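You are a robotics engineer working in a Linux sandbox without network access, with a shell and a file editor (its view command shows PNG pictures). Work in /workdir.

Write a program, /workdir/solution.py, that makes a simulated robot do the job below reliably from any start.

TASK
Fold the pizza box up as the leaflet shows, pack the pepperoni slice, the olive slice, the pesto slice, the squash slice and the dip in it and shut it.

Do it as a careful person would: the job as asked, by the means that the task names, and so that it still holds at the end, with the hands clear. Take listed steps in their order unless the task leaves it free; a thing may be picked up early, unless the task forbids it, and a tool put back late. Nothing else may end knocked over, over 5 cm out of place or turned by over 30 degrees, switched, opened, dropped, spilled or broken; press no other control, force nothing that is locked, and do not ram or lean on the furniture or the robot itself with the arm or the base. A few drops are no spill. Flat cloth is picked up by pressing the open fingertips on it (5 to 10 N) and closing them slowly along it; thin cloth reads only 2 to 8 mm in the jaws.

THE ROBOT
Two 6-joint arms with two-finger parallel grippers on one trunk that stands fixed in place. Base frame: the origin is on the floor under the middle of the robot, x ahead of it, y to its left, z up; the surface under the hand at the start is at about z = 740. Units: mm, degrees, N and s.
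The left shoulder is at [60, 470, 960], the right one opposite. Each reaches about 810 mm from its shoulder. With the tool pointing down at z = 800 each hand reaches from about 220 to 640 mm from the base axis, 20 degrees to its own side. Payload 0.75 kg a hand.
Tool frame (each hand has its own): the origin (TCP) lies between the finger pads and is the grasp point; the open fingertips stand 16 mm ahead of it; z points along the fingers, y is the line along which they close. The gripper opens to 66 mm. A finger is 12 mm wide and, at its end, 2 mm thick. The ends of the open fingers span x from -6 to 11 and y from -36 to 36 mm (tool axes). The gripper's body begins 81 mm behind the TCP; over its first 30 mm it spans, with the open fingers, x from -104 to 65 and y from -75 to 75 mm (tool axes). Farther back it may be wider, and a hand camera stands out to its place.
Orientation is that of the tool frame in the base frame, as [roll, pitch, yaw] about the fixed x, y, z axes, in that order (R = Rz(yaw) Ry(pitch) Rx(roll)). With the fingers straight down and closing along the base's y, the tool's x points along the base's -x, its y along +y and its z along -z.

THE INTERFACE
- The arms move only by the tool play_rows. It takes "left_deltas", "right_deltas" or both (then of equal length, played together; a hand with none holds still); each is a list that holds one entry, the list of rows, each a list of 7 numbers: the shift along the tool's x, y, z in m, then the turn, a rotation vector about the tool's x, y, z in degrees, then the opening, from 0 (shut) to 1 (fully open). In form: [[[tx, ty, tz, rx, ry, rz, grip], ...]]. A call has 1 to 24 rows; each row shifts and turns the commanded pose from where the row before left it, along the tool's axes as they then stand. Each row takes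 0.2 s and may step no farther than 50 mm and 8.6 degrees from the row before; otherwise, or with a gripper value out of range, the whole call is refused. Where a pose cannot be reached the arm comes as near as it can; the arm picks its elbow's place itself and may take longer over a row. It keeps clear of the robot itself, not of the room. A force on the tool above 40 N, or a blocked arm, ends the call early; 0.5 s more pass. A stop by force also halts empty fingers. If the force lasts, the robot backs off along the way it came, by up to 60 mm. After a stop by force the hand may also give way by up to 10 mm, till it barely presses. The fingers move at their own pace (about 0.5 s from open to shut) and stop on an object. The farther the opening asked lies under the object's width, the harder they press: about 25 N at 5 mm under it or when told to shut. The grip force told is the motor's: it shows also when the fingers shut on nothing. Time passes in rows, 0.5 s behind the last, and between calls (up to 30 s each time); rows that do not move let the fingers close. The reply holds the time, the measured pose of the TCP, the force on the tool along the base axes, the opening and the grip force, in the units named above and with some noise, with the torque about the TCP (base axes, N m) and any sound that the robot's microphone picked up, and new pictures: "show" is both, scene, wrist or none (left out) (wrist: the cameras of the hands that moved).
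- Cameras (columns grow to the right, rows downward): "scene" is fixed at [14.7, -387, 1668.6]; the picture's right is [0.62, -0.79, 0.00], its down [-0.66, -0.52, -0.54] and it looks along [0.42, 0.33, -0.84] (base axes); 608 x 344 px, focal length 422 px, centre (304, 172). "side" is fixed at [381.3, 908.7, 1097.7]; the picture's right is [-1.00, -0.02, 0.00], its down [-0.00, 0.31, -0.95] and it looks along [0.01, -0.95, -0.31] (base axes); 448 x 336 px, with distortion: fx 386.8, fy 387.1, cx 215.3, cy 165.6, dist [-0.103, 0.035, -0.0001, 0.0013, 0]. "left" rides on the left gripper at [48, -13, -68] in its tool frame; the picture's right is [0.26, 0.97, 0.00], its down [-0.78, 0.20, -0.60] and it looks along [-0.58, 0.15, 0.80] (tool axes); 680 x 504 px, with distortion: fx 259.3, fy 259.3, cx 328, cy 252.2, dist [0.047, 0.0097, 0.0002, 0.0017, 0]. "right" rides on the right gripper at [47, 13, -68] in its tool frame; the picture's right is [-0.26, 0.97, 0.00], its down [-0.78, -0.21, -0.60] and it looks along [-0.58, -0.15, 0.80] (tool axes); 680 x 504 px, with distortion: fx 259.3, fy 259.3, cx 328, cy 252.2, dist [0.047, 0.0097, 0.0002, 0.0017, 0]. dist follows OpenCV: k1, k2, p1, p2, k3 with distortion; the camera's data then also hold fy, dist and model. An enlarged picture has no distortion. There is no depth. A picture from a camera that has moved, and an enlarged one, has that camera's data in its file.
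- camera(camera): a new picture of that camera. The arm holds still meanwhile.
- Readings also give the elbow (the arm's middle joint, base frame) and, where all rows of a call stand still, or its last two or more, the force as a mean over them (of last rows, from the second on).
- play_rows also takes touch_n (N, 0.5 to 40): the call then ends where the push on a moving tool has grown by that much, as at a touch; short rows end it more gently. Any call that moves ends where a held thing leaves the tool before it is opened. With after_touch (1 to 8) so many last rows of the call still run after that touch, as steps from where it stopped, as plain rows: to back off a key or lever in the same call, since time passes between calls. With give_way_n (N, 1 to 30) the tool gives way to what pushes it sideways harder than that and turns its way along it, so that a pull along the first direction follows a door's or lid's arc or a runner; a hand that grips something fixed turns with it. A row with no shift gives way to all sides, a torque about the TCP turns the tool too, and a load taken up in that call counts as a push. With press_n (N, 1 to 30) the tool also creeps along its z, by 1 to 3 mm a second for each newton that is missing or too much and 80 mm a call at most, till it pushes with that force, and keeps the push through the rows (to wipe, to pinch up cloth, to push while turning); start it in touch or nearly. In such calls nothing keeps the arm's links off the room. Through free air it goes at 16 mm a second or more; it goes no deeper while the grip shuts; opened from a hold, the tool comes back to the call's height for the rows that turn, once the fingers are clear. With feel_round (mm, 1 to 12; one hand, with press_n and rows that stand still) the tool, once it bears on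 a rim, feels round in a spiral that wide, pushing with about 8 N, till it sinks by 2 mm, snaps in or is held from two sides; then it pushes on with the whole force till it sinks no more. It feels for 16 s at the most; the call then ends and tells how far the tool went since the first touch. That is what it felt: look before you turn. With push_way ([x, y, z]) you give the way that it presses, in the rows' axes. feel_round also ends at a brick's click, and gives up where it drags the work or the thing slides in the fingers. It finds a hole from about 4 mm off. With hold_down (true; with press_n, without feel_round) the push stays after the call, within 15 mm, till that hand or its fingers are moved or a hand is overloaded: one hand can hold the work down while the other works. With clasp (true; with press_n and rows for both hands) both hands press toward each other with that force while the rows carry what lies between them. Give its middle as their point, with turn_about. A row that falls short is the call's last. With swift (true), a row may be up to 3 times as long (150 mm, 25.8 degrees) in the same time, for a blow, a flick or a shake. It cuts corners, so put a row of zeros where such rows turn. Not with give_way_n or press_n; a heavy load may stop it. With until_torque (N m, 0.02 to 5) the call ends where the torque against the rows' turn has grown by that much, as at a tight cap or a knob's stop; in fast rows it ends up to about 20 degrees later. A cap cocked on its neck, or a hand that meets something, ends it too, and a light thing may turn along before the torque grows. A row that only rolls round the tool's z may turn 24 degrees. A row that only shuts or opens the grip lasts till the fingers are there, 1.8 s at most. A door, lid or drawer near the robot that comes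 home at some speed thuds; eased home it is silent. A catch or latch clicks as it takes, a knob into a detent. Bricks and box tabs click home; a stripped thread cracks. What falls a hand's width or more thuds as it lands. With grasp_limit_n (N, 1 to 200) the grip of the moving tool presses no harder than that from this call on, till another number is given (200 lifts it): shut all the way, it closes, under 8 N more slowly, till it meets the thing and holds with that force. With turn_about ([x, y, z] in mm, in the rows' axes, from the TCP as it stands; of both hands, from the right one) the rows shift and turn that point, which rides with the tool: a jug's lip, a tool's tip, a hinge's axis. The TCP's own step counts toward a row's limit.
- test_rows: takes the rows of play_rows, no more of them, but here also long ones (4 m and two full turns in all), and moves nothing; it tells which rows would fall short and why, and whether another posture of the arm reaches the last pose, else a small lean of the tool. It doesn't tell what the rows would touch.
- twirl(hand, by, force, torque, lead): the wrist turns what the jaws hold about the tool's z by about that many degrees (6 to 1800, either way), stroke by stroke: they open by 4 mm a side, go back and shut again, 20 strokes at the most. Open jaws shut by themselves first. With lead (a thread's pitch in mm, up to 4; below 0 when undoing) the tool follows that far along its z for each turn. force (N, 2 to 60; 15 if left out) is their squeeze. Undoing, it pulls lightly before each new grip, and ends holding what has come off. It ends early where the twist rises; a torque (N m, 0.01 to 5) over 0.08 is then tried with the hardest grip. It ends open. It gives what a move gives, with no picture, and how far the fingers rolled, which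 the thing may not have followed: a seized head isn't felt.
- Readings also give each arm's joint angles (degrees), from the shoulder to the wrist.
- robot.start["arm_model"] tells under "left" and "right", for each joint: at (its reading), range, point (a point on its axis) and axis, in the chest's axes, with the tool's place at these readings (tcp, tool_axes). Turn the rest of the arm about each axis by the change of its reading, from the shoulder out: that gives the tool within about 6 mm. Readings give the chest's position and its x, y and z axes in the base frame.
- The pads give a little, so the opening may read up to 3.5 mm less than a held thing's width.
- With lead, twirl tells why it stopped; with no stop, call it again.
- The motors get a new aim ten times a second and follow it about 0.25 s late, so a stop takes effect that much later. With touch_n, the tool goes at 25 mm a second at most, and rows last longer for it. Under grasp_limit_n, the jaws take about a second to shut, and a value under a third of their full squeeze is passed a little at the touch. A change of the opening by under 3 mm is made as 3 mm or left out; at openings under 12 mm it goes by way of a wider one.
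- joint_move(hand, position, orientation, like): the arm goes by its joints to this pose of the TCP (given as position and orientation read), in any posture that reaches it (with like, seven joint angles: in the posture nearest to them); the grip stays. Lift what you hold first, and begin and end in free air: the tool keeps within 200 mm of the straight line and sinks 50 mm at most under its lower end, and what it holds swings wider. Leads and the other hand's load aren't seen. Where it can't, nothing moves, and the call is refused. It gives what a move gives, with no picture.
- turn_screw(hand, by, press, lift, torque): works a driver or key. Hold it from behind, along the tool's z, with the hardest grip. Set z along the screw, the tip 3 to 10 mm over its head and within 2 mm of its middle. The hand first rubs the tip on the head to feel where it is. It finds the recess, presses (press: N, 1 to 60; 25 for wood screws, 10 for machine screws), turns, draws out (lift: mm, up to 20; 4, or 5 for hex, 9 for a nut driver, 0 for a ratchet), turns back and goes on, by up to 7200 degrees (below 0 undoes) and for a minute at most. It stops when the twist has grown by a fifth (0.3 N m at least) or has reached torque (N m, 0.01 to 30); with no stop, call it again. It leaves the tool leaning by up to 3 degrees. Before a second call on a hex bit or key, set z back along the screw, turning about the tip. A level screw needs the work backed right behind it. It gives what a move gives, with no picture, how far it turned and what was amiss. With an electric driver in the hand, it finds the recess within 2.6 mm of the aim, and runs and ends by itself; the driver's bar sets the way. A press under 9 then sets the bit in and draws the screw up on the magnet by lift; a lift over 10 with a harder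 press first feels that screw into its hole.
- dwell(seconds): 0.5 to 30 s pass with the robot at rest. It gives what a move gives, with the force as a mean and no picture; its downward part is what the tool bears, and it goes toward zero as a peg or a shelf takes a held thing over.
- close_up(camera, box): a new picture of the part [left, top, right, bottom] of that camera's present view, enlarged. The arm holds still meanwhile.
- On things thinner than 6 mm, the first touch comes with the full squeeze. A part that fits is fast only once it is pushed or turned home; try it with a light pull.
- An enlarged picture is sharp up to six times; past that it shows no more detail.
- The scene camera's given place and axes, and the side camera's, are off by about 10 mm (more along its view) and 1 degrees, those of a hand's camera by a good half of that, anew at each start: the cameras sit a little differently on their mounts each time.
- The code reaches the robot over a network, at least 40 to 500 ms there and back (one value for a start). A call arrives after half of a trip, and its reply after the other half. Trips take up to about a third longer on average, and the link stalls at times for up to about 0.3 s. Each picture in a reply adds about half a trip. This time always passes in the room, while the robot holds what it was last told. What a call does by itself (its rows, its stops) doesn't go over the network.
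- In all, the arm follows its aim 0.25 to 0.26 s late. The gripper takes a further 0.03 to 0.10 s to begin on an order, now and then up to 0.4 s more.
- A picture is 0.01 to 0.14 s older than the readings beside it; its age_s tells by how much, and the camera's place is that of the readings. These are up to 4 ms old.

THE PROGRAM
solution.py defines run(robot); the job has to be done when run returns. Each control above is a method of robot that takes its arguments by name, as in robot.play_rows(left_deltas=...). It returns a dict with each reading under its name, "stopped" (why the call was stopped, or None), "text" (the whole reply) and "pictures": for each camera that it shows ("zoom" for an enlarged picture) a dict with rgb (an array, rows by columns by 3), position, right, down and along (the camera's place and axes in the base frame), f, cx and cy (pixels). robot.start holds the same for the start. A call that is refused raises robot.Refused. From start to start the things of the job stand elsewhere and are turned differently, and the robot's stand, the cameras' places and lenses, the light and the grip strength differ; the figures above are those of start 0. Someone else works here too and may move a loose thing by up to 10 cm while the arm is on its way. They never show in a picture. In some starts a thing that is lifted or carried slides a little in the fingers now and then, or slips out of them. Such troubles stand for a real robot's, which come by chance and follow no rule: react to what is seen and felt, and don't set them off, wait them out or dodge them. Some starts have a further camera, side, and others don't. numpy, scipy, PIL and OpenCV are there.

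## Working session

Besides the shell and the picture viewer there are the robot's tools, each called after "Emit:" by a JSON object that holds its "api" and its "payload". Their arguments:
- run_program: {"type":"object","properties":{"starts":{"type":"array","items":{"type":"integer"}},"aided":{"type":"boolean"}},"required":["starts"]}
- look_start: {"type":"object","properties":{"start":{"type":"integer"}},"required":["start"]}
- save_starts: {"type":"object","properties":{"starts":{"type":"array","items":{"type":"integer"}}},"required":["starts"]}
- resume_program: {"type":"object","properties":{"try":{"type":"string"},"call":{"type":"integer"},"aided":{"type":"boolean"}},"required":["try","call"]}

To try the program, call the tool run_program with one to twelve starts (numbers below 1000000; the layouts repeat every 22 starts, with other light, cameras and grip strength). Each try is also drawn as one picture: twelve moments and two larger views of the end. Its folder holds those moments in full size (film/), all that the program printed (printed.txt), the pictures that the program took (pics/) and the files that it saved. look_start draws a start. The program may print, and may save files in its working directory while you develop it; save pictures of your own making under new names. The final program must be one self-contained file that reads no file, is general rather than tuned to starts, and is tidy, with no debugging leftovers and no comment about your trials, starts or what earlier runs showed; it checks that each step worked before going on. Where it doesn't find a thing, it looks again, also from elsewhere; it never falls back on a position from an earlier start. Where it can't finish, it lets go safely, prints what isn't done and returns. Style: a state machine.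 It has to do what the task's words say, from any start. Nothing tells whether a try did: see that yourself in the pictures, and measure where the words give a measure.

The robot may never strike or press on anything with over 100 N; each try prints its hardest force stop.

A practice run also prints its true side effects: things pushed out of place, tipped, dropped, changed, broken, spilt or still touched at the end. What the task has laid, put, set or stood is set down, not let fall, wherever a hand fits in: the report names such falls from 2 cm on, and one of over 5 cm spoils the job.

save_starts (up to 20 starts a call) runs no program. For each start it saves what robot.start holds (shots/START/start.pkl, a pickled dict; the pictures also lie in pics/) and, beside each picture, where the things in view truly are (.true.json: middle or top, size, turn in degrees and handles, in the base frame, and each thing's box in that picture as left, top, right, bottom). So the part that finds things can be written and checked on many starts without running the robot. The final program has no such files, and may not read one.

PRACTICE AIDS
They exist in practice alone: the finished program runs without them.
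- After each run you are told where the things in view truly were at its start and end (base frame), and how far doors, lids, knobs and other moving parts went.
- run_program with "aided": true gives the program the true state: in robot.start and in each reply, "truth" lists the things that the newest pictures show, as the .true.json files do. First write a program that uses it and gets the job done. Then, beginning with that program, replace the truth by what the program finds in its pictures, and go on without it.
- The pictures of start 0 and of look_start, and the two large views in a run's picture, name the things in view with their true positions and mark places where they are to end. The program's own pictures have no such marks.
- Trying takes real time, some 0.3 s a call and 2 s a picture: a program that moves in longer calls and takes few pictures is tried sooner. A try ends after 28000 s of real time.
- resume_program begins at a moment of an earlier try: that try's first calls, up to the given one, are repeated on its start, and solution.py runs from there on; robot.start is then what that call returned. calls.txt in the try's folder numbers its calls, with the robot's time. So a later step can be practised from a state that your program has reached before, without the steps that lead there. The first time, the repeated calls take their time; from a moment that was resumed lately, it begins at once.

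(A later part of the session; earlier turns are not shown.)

```bash
cd /workdir; cat dev/final.py; wc -l src/*.py
```

```text
# builds the final solution.py: src without the dev-only lines
import os,re,ast,subprocess
s=''.join(open(f'/workdir/src/{n}').read() for n in sorted(os.listdir('/workdir/src')) if n.endswith('.py') and n[0]<'z')
s=''.join(l for l in s.splitlines(True) if not re.match(r'\s*(NOTE|SEEN|FOUND|LOG|TRACE)\(',l))
assert not re.search(r'\b(NOTE|SEEN|FOUND|LOG|TRACE|tbox)\b',s)
s=s.rstrip()+'\n'
compile(s,'s','exec'); open('/workdir/solution.py','w').write(s)
names={n.id for n in ast.walk(ast.parse(s)) if isinstance(n,ast.Name) and isinstance(n.ctx,ast.Load)}|{n.attr for n in ast.walk(ast.parse(s)) if isinstance(n,ast.Attribute) and isinstance(n.ctx,ast.Load)}
for n in ast.walk(ast.parse(s)):
    d=n.name if isinstance(n,(ast.FunctionDef,ast.ClassDef)) else n.id if isinstance(n,ast.Name) and isinstance(n.ctx,ast.Store) else None
    if d and d not in names and not d.startswith('_'): print('unused',d,n.lineno)
print(len(s.splitlines()),'lines; longest',max(map(len,s.splitlines())))
  137 src/a_geom.py
  137 src/b_pic.py
  187 src/c_box.py
  217 src/d_arms.py
   77 src/e_cal.py
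  293 src/f_fold.py
  117 src/g_food.py
  560 src/h_job.py
 1725 total
```

```bash
cd /workdir; python3 dev/sm.py 69 | head -120
```

```text
start135 surv:32 find:3 ns:43s2 fs:38s1 fbe:15 nbe:12 ffe:16 nfe:12 fw:20 iwi:45 nw:34s1 fw:34s1 lf:26 bw:19 find:3 pep:21 oli:17 pes:22 squ:22 make:40r3 dip:23 shut:27
start137 surv:32 find:3 ns:35s1 fs:78p3o2s2 fbe:15 nbe:12 ffe:16 nfe:12 fw:23 iwi:45 nw:34s1 fw:35s1 lf:33s1 bw:19 find:3 pep:20 oli:23 pes:23 squ:23 make:28r2 dip:20 shut:30
start138 surv:32 find:3 ns:69p2.5s2 fs:44o2s1 fbe:15 nbe:12 ffe:16 nfe:12 fw:24 iwi:45 nw:44p1.5s1 fw:48p2s1 lf:35s1 bw:19 find:3 pep!:11 pep:24 oli:20 pes:19 squ:19 make:29r2 dip:20 shut:27
start141 surv:32 find:3 ns:37s1 fs:45o2s1 fbe:15 nbe:12 ffe:16 nfe:12 fw:24 iwi:45 nw:33s1 fw:35s1 lf:32s1 bw:19 find:3 pep:23 oli:23 pes:20 squ:23 make:30r2 dip:23 shut:30
start142 surv:32 find:3 ns:43s2 fs:35s1 fbe:15 nbe:12 ffe:16 nfe:12 fw:22 iwi:45 nw:42s2 fw:49p2s1 lf:48p2s1 bw:19 find:3 pep:22 oli:23 pes:25 squ!:12 squ:30 make:30r2 dip:19 shut:27
start145 surv:32 find:3 ns:36s1 fs:84p4s2 fbe:23s1 nbe:12 ffe:16 nfe:12 fw!:9 fw:31 iwi:45 nw:36s1 fw:35s1 lf:46p2s1 bw!:12 bw:18 find:3 pep:20 oli:22 pes:23 squ:23 make:29r2 dip:23 shut:29
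   low bw@432:65/241 bw@449:93/251 shut@596:88/245
start147 surv:32 find:3 ns:56p1.5o2s1 fs:60p2s3 fbe:15 nbe:12 ffe:16 nfe:12 fw:24 iwi:45 nw:36s1 fw:47p2s1 lf:57p3s1 bw:19 find:3 pep:22 oli:23 pes:23 squ:22 make:27r2 dip:23 shut:29
start153 surv:32 find:3 ns:65p2o2s2 fs:45o2s1 fbe:15 nbe:12 ffe:16 nfe:12 fw:22 iwi:45 nw:36s1 fw:59p3s1 lf:32s1 bw:19 find:3 pep:20 oli:23 pes:25 squ:22 make:30r2 dip:23 shut:30
```

```bash
cd /workdir; python3 dev/final.py; sed -n 1,470p solution.py
```

```text
unused run 1675
1688 lines; longest 133
"""Fold a pizza box from its flat blank, pack four slices and a dip, and shut it.

Lengths are in mm, angles in degrees, forces in N.  The box frame has its origin
in the middle of the box's floor, u across the box, v toward the lid and z up.
"""
from collections import namedtuple
from contextlib import suppress
from itertools import product

import cv2
import numpy as np
from scipy.optimize import least_squares
from scipy.spatial.transform import Rotation

TABLE_Z = 740.0
UP = np.array([0.0, 0.0, 1.0])


class Trouble(Exception):
    """A step cannot be completed."""


# ---------------------------------------------------------------- geometry

def sin(a):
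    return np.sin(np.radians(a))


def cos(a):
    return np.cos(np.radians(a))


def norm(v):
    return float(np.linalg.norm(v))


def wrap(a, period=360.0):
    return (a + period / 2) % period - period / 2


def turn(vector):
    return cv2.Rodrigues(np.radians(np.asarray(vector, float)))[0]


def turn_of(matrix):
    return Rotation.from_matrix(matrix).as_rotvec(degrees=True)


def rot_x(a):
    return turn([a, 0, 0])


def rot_y(a):
    return turn([0, a, 0])


def rot_z(a):
    return turn([0, 0, a])


def grid(half_x, half_y, cell):
    """Level points about the origin, x along the columns and y down the rows."""
    xs, ys = (np.arange(-int(half / cell), int(half / cell) + 1) * cell for half in (half_x, half_y))
    return np.stack(np.broadcast_arrays(xs[None], ys[:, None], 0.0), -1)


def block_corners(size):
    """The corners of a block that stands on the origin."""
    return np.array(list(product((-0.5, 0.5), (-0.5, 0.5), (0, 1)))) * size


class Frame:
    """A rigid placement; calling it maps points from it to its parent."""

    def __init__(self, axes=np.eye(3), origin=(0, 0, 0)):
        self.axes, self.origin = np.array(axes, float), np.array(origin, float)

    def __call__(self, points):
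        return np.asarray(points, float) @ self.axes.T + self.origin

    def __matmul__(self, other):
        return Frame(self.axes @ other.axes, self(other.origin))

    @property
    def inverse(self):
        return Frame(self.axes.T, -self.axes.T @ self.origin)

    @property
    def yaw(self):
        return np.degrees(np.arctan2(self.axes[1, 0], self.axes[0, 0]))


# -------------------------------------------------------------- kinematics

UPPER_ARM = np.array([60.0, 0.0, 300.0])
FOREARM = 300.0
WRIST_TO_TCP = 199.7
TCP_TO_TIP = np.array([2.4, 0.0, 16.0])
OPEN = 66.0
FLANGE_TO_TOOL = rot_y(90)


def chain(shoulder, side, q):
    """The TCP frame, and a point and the direction of each joint's axis."""
    waist = rot_z(side * q[0])
    elbow = shoulder + waist @ rot_y(q[1]) @ UPPER_ARM
    forearm = waist @ rot_y(q[1] + q[2] - 90)
    wrist = elbow + forearm[:, 0] * FOREARM
    rolled = forearm @ rot_x(side * q[3])
    axes = rolled @ rot_y(q[4]) @ rot_x(side * q[5]) @ FLANGE_TO_TOOL
    points = np.array([shoulder, shoulder, elbow, wrist, wrist, wrist])
    ways = np.array([side * UP, waist[:, 1], waist[:, 1], side * forearm[:, 0], rolled[:, 1], side * axes[:, 2]])
    return Frame(axes, wrist + axes[:, 2] * WRIST_TO_TCP), points, ways


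def joints_for(shoulder, side, tcp, like):
    """The joint angles nearest to `like` that give this TCP frame."""
    wrist = tcp([0, 0, -WRIST_TO_TCP]) - shoulder
    upper, kink = norm(UPPER_ARM), np.degrees(np.arctan2(UPPER_ARM[0], UPPER_ARM[2]))
    waist = np.degrees(np.arctan2(wrist[1], wrist[0]))
    bend = np.degrees(np.arccos(np.clip((wrist @ wrist - upper**2 - FOREARM**2) / (2 * upper * FOREARM), -1, 1)))
    lean = np.degrees(np.arctan2(norm(wrist[:2]), wrist[2])
                      - np.arctan2(FOREARM * sin(bend), upper + FOREARM * cos(bend)))
    m = (rot_z(waist) @ rot_y(lean + bend - 90)).T @ tcp.axes @ FLANGE_TO_TOOL.T
    roll, pitch, spin = np.degrees([np.arctan2(m[1, 0], -m[2, 0]), np.arccos(np.clip(m[0, 0], -1, 1)),
                                    np.arctan2(m[0, 1], m[0, 2])])
    arm = [side * waist, lean - kink, bend + kink]
    options = (np.array(arm + [side * roll, pitch, side * spin]),
               np.array(arm + [wrap(side * roll + 180), -pitch, wrap(side * spin + 180)]))
    return min(options, key=lambda q: np.abs(q - like)[3:5].sum())


def hand_axes(facing, toward=0.0, tilt=0.0):
    """Fingers down and the camera looking to azimuth `facing`, then tilted to point to azimuth `toward`."""
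    return turn(np.array([sin(toward), -cos(toward), 0]) * tilt) @ rot_z(facing) @ np.diag([-1.0, 1.0, -1.0])


# ---------------------------------------------------------------- pictures

class Picture:
    """A camera's picture; `frame` places the camera (x right, y down, z ahead)."""

    def __init__(self, data, frame=None, gains=1):
        self.rgb = cv2.GaussianBlur(np.asarray(data["rgb"], np.float32), (0, 0), 0.7) * np.float32(gains)
        self.size = np.array(self.rgb.shape[1::-1])
        self.focal = np.array([data["f"], data.get("fy") or data["f"]])
        self.centre = np.array([data["cx"], data["cy"]]) - 0.5
        self.dist = np.zeros(5) if data.get("dist") is None else np.array(data["dist"], float)
        u, _, v = np.linalg.svd(np.array([data["right"], data["down"], data["along"]], float).T)
        self.frame = frame or Frame(u @ v, data["position"])
        self.blocked = np.zeros(self.rgb.shape[:2], np.uint8)

    def block_fingers(self, mount, gap):
        """Mark where the camera's own hand hides the view."""
        for finger in (-1, 1):
            solid = [[x + slope_x * back, finger * (gap / 2 + y + slope_y * back), 17 - back]
                     for back in range(0, 70, 10) for x, slope_x in ((-4, -0.34), (9, 0.21))
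                     for y, slope_y in ((-1, 0.09), (3, 0.41))]
            self.block(mount.inverse(solid))

    def block(self, points):
        """Leave out what a convex solid covers; its points are given in the camera's frame."""
        pixels = np.round(self.project(points[points[:, 2] > 10])).astype(np.int32)
        if len(pixels) > 2:
            cv2.fillConvexPoly(self.blocked, cv2.convexHull(pixels), 1)

    def project(self, points):
        """Pixels of points given in the camera's frame."""
        k1, k2, p1, p2, k3 = self.dist
        depth = np.maximum(points[..., 2], 1.0)
        x, y = np.clip(points[..., 0] / depth, -9, 9), np.clip(points[..., 1] / depth, -9, 9)
        r2 = np.minimum(x * x + y * y, 4.0)
        gain = 1 + r2 * (k1 + r2 * (k2 + r2 * k3))
        bent = [x * gain + 2 * p1 * x * y + p2 * (r2 + 2 * x * x), y * gain + p1 * (r2 + 2 * y * y) + 2 * p2 * x * y]
        return np.stack(bent, -1) * self.focal + self.centre

    def pixels(self, points):
        return self.project(self.frame.inverse(points))

    def shows(self, pixels, margin=4):
        inside = np.all((pixels > margin) & (pixels < self.size - 1 - margin), -1)
        index = np.where(inside[..., None], pixels, 0).astype(int)
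        return inside & (self.blocked[index[..., 1], index[..., 0]] == 0)

    def colours(self, pixels):
        return sample(self.rgb, pixels)


def sample(image, pixels):
    pixels = pixels.astype(np.float32)
    return cv2.remap(image, pixels[..., 0], pixels[..., 1], cv2.INTER_LINEAR, borderMode=cv2.BORDER_CONSTANT)


def warmth(colours):
    """Positive on card, negative on the table, near zero on the robot."""
    return (colours[..., 0] - colours[..., 2]) / (colours.sum(-1) + 30)


def white_balance(picture):
    """The gains for red, green and blue that give the table, the bluest thing in view, its proper tint."""
    ahead = picture.frame.inverse(grid(190, 450, 5) + [420, 0, TABLE_Z])
    pixels = picture.project(ahead)
    colours = picture.colours(pixels)[picture.shows(pixels) & (ahead[..., 2] > 50)]
    colours = colours[colours.mean(1) > 50]
    table = np.median(colours[warmth(colours) <= np.percentile(warmth(colours), 15)], 0)
    return np.array([0.87, 1.0, 1.15]) * table[1] / table


def strongest(score, offsets, spread):
    """Per row: the sub-pixel offset of the best score, favouring small offsets, and that score."""
    k = np.clip(np.argmax(score * np.exp(-0.5 * (offsets / spread)**2), 1), 1, len(offsets) - 2)
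    a, b, c = (score[np.arange(len(k)), k + i] for i in (-1, 0, 1))
    return offsets[k] + (offsets[1] - offsets[0]) * np.clip(0.5 * (a - c) / (a - 2 * b + c - 1e-6), -1, 1), b


def robust_step(residual, x, spread, noise):
    """One Gauss-Newton step with a zero-mean prior; returns the new x and its information matrix."""
    r = residual(x)
    jacobian = np.stack([(residual(x + 0.01 * e) - r) / 0.01 for e in np.eye(len(x))], 1)
    weight = 1 / (1 + (r / (2 * noise))**2) / (3 * noise**2)
    prior = np.diag(1 / np.asarray(spread, float)**2)
    information = jacobian.T @ (jacobian * weight[:, None]) + prior
    return x - np.linalg.solve(information, jacobian.T @ (weight * r) + prior @ x), information


def fingertip_edges():
    """Points on the open fingertips' outline, and its direction there, in the TCP frame."""
    back = np.arange(2.0, 27.0, 2.0)[:, None]
    edges = (([7.37, 35.0, 16.0], [0.21, 0.41, -1.0], back, 1), ([-2.5, 33.0, 16.0], [1.0, 0.0, 0.0], back[:8] / 2, 1),
             ([-2.5, 33.0, 16.0], [-0.34, 0.09, -1.0], back, -1))
    points, ways = [], []
    for finger in (-1, 1):
        for start, way, lengths, sense in edges:
            points.append((start + lengths * way) * [1, finger, 1])
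            ways.append(np.ones_like(lengths) * way * [1, finger, 1] * sense * finger)
    return np.vstack(points), np.vstack(ways)


def fit_mount(pictures, mount):
    """Correct a hand camera's mount by its own open fingertips; returns the correction and its information."""
    points, ways = fingertip_edges()
    picture = pictures[0]
    not_finger = np.mean([np.abs(p.rgb[..., 0] - p.rgb[..., 2]) + p.rgb.mean(-1) / 2 for p in pictures], 0)

    def outline(x, where=points):
        return picture.project(corrected(mount, x).inverse(where))

    def normals(x):
        along = outline(x, points + 0.1 * ways) - outline(x)
        return along[:, ::-1] * [1, -1] / np.linalg.norm(along, axis=1)[:, None]

    def refine(x):
        for reach in (8, 5, 3, 2):
            normal, offsets = normals(x), np.arange(-reach - 2, reach + 2.1, 0.5)
            profile = sample(not_finger, outline(x)[:, None] + offsets[:, None] * normal[:, None])
            offset, strength = strongest(profile[:, 4:] - profile[:, :-4], offsets[2:-2], reach)
            edge = outline(x) + offset[:, None] * normal
            for _ in range(3):
                x, information = robust_step(lambda y: ((outline(y) - edge) * normal).sum(1)[strength > 4],
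                                             x, [0.5] * 3 + [5] * 3, max(0.3, reach / 6))
        return strength[np.abs(offset) < 0.7].sum(), x, information

    shifts = np.array(list(product(np.arange(-27, 28, 1.8), repeat=3)))
    pixels, across = outline(np.zeros(6), points - shifts[:, None]), 4 * normals(np.zeros(6))
    contrast = (sample(not_finger, pixels + across) - sample(not_finger, pixels - across)).sum(1)
    starts = np.pad(shifts[np.argsort(-contrast)[:5]], ((0, 0), (3, 0)))
    return max(map(refine, starts), key=lambda fit: fit[0])[1:]


def corrected(frame, x):
    """The frame turned about its own origin by x[:3] and shifted by x[3:], both in its parent's axes."""
    return Frame(turn(x[:3]) @ frame.axes, frame.origin + x[3:6])


# ----------------------------------------------------------------- the box

CARD = 2.4
FLOOR_Z = TABLE_Z + CARD / 2
Panel = namedtuple("Panel", "parent pivot axis outline")


def both_halves(half):
    return half + other_half(half)


def other_half(outline):
    return [(-u, v) for u, v in reversed(outline)]


SIDE = [(91.3, -93.3), (141.6, -93.3), (141.6, 93.3), (91.3, 93.3)]
FRONT_EAR = [(93.8, -152.7), (130, -152.7), (140.3, -132), (140.3, -92.8), (93.8, -92.8)]
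BACK_EAR = [(93.8, 92.8), (140.3, 92.8), (140.3, 130.5), (130.3, 150), (93.8, 150)]
WING = [(87.3, 152.3), (93, 153.5), (101, 158.5), (109, 166), (117, 176.5), (124, 188), (130.3, 200),
        (130.3, 307), (87.3, 323)]
INNER = [(33, -201), (35, -203.3), (66, -203.3), (68, -201), (85.5, -201), (88.7, -152)]
PANELS = {
    "floor": Panel(None, None, None, both_halves([(91.3, -95.7), (91.3, 95.7)])),
    "far side": Panel("floor", (91.3, 0), (0, -1), SIDE),
    "near side": Panel("floor", (-91.3, 0), (0, 1), other_half(SIDE)),
    "far front ear": Panel("far side", (117, -92.8), (-1, 0), FRONT_EAR),
    "near front ear": Panel("near side", (-117, -92.8), (-1, 0), other_half(FRONT_EAR)),
    "far back ear": Panel("far side", (117, 92.8), (1, 0), BACK_EAR),
    "near back ear": Panel("near side", (-117, 92.8), (1, 0), other_half(BACK_EAR)),
    "front wall": Panel("floor", (0, -95.7), (-1, 0), both_halves([(92.3, -146.2), (92.3, -95.7)])),
    "wall top": Panel("front wall", (0, -146.2), (-1, 0), both_halves([(89, -152), (89, -146.2)])),
    "inner wall": Panel("wall top", (0, -152), (-1, 0), both_halves(INNER)),
    "back wall": Panel("floor", (0, 95.7), (1, 0), both_halves([(91.7, 95.7), (91.7, 146.5)])),
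    "lid": Panel("back wall", (0, 146.5), (1, 0), both_halves([(87.5, 146.5), (87.5, 329.5)])),
    "far wing": Panel("lid", (87.3, 238), (0, -1), WING),
    "near wing": Panel("lid", (-87.3, 238), (0, 1), other_half(WING)),
    "lid flap": Panel("lid", (0, 329.5), (1, 0), both_halves([(82.3, 329.5), (71.3, 372.5)])),
}


def rim(outline, spacing=5.0):
    """Points round an outline, and the unit direction of the outline at each."""
    corners = np.array([(u, v, 0.0) for u, v in outline])
    points, ways = [], []
    for a, b in zip(corners, np.roll(corners, -1, 0)):
        count = max(1, int(norm(b - a) / spacing))
        points.append(a + (b - a) * (np.arange(count)[:, None] + 0.5) / count)
        ways.append(np.tile((b - a) / norm(b - a), (count, 1)))
    return np.vstack(points), np.vstack(ways)


RIMS = {name: rim(panel.outline) for name, panel in PANELS.items()}
RIM_PANEL = np.concatenate([[name] * len(points) for name, (points, _) in RIMS.items()])


def panel_frames(angles):
    frames = {"floor": Frame()}
    for name, panel in PANELS.items():
        if panel.parent:
            axes, pivot = turn(np.array([*panel.axis, 0.0]) * angles.get(name, 0.0)), np.array([*panel.pivot, 0.0])
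            frames[name] = frames[panel.parent] @ Frame(axes, pivot - axes @ pivot)
    return frames


def rim_points(angles, face=0.0, along=0.0):
    """All rim points in the box frame, moved toward the inner face and along the rim by these lengths."""
    frames = panel_frames(angles)
    face = np.broadcast_to(face, len(RIM_PANEL))
    return np.vstack([frames[name](points + along * ways + face[RIM_PANEL == name, None] * UP)
                      for name, (points, ways) in RIMS.items()])


def card_mask(picture, view, angles):
    """Where the box covers the picture; `view` maps the box frame to the camera's."""
    mask = np.zeros(picture.size[::-1], np.uint8)
    for face in (-CARD / 2, CARD / 2):
        points = view(rim_points(angles, face))
        pixels = np.round(picture.project(points) * 8).astype(np.int32)
        for name in PANELS:
            chosen = (RIM_PANEL == name) & (points[:, 2] > 15)
            if chosen.sum() > 2:
                cv2.fillPoly(mask, [pixels[chosen]], 1, shift=3)
    return mask


def silhouette(picture, view, angles):
    """The rim points that lie on the box's outline in this view, their face and their outward normal."""
    middle = view(rim_points(angles))
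    pixels = picture.project(middle)
    along = picture.project(view(rim_points(angles, along=0.5))) - pixels
    normal = along[:, ::-1] * [1, -1] / (np.linalg.norm(along, axis=1)[:, None] + 1e-9)
    thick = picture.project(view(rim_points(angles, CARD / 2))) - pixels
    half = np.abs((thick * normal).sum(1))[:, None]
    mask = card_mask(picture, view, angles).astype(np.float32)
    covered = [sum(sample(mask, (pixels + sense * (half + d) * normal)[None])[0] for d in (2.5, 5)) > 0.3
               for sense in (1, -1)]
    normal *= np.where(covered[0], -1, 1)[:, None]
    chosen = (covered[0] != covered[1]) & picture.shows(pixels) & (middle[:, 2] > 30)
    return chosen, np.sign((thick * normal).sum(1)) * CARD / 2, normal


def card_edges(picture, pixels, normal, reach):
    """Search along each normal for card giving way to the table; returns offsets and where one was found."""
    offsets = np.arange(-reach - 4, reach + 4.1, 0.5)
    colours = picture.colours(pixels[:, None] + offsets[:, None] * normal[:, None])
    warm, red = warmth(colours), colours[..., 0] - colours[..., 2]
    plausible = (warm[:, :-16] > 0.06) & (warm[:, 16:] < -0.015) & (colours[:, 16:, 2] > 40)
    offset, strength = strongest((red[:, 6:-10] - red[:, 10:-6]) * plausible, offsets[8:-8], reach)
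    return offset, strength > 6


Sighting = namedtuple("Sighting", "place seen angles information agree expected")


def fit_box(picture, place, angles, slack, drift=(0.01, 0.01), hinges=(), reaches=(14, 8, 4, 3, 3), guess=()):
    """Fit the box's outline to a picture.

    `slack` and `drift` give the doubt (degrees, mm) in the camera's pose and in the box's place on the
    table; `hinges` maps the creases to be measured to the doubt in their angles.  `seen` in the result is
    the box's frame as this camera's hand must take it, with the hand's own small error folded in.
    """
    hinges = dict(hinges)
    spread = [slack[0]] * 3 + [slack[1]] * 3 + [drift[0], drift[1], drift[1]] + list(hinges.values())

    def state(x):
        moved = corrected(place, [0, 0, x[6], x[7], x[8], 0])
        folded = {**angles, **{name: angles.get(name, 0.0) + d for name, d in zip(hinges, x[9:])}}
        return moved, corrected(picture.frame, x).inverse @ moved, folded

    x = np.concatenate([guess, np.zeros(len(spread) - len(guess))])
    for reach in reaches:
        _, view, folded = state(x)
        chosen, face, normal = silhouette(picture, view, folded)
        if chosen.sum() < 8:
            return None
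        fixed = rim_points(angles, face)

        def outline(y):
            _, view, folded = state(y)
            return picture.project(view(rim_points(folded, face) if hinges else fixed))[chosen]

        normal = normal[chosen]
        offset, found = card_edges(picture, outline(x), normal, reach)
        edge = outline(x) + offset[:, None] * normal
        for _ in range(3):
            x, information = robust_step(lambda y: ((outline(y) - edge) * normal).sum(1)[found],
                                         x, spread, max(0.4, reach / 8))
    moved, view, folded = state(x)
    good = found & (np.abs(((outline(x) - edge) * normal).sum(1)) < 1.2)
    return Sighting(moved, picture.frame @ view, folded, information, RIM_PANEL[chosen][good], RIM_PANEL[chosen])


def best_fit(fits):
    return max(filter(None, fits), key=lambda s: len(s.agree) - 0.3 * len(s.expected), default=None)


def box_faces(angles):
    frames = panel_frames(angles)
    return [frames[name]([(u, v, 0) for u, v in panel.outline]) for name, panel in PANELS.items()]


def search(picture, faces, place, span, yaws, cell=5.0):
    """Where near `place` a tan thing made of these faces best matches the picture; returns a score too."""
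    half, eye = int(420 / cell), picture.frame.origin
    ground = grid(span[0] + half * cell, span[1] + half * cell, cell) + place.origin
    ahead = picture.frame.inverse(ground)
    pixels = picture.project(ahead)
    warm = warmth(picture.colours(pixels)) * (picture.shows(pixels) & (ahead[..., 2] > 50))
    evidence = (warm > 0.07) * np.float32(1) - (warm < -0.03) * np.float32(1.5)
    best = (-np.inf, place)
    for yaw in yaws:
        turned, shape = corrected(place, [0, 0, yaw, 0, 0, 0]), np.zeros((2 * half + 1,) * 2, np.uint8)
        for corners in map(turned, faces):
            shadow = eye + (corners - eye) * (eye[2] - place.origin[2]) / np.maximum(eye[2] - corners[:, 2:], 30)
            cv2.fillPoly(shape, [np.round((shadow - place.origin)[:, :2] / cell + half).astype(np.int32)], 1)
        ring = cv2.dilate(shape, np.ones((int(60 / cell) + 1,) * 2, np.uint8)) - shape
        score = cv2.matchTemplate(evidence, (shape - 1.5 * ring).astype(np.float32), cv2.TM_CCORR) / shape.sum()
        row, column = np.unravel_index(np.argmax(score), score.shape)
        if score[row, column] > best[0]:
            best = score[row, column], Frame(turned.axes, ground[row + half, column + half])
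    return best


def search_blank(picture):
    return search(picture, box_faces({}), Frame(origin=[425, 0, FLOOR_Z]), (195, 220), range(-60, 61, 4))[1]


# ---------------------------------------------------------------- the arms

STIFFNESS = np.radians([43.0, 265.0, 227.0, 78.0, 37.0, 10.4])  # N m per degree
SAG = np.array([0.0, -0.92, -0.57, 0.0, 0.05, 0.0])  # degrees to aim past a joint's goal for its load
FRICTION = np.array([0.06, 0.7, 0.44, 0.2, 0.25, 0.3])  # degrees by which a moving joint trails
MOVING_JOINTS = [0, 1, 3, 4, 5, 6]
Way = namedtuple("Way", "tip axes jaw load contact")
```

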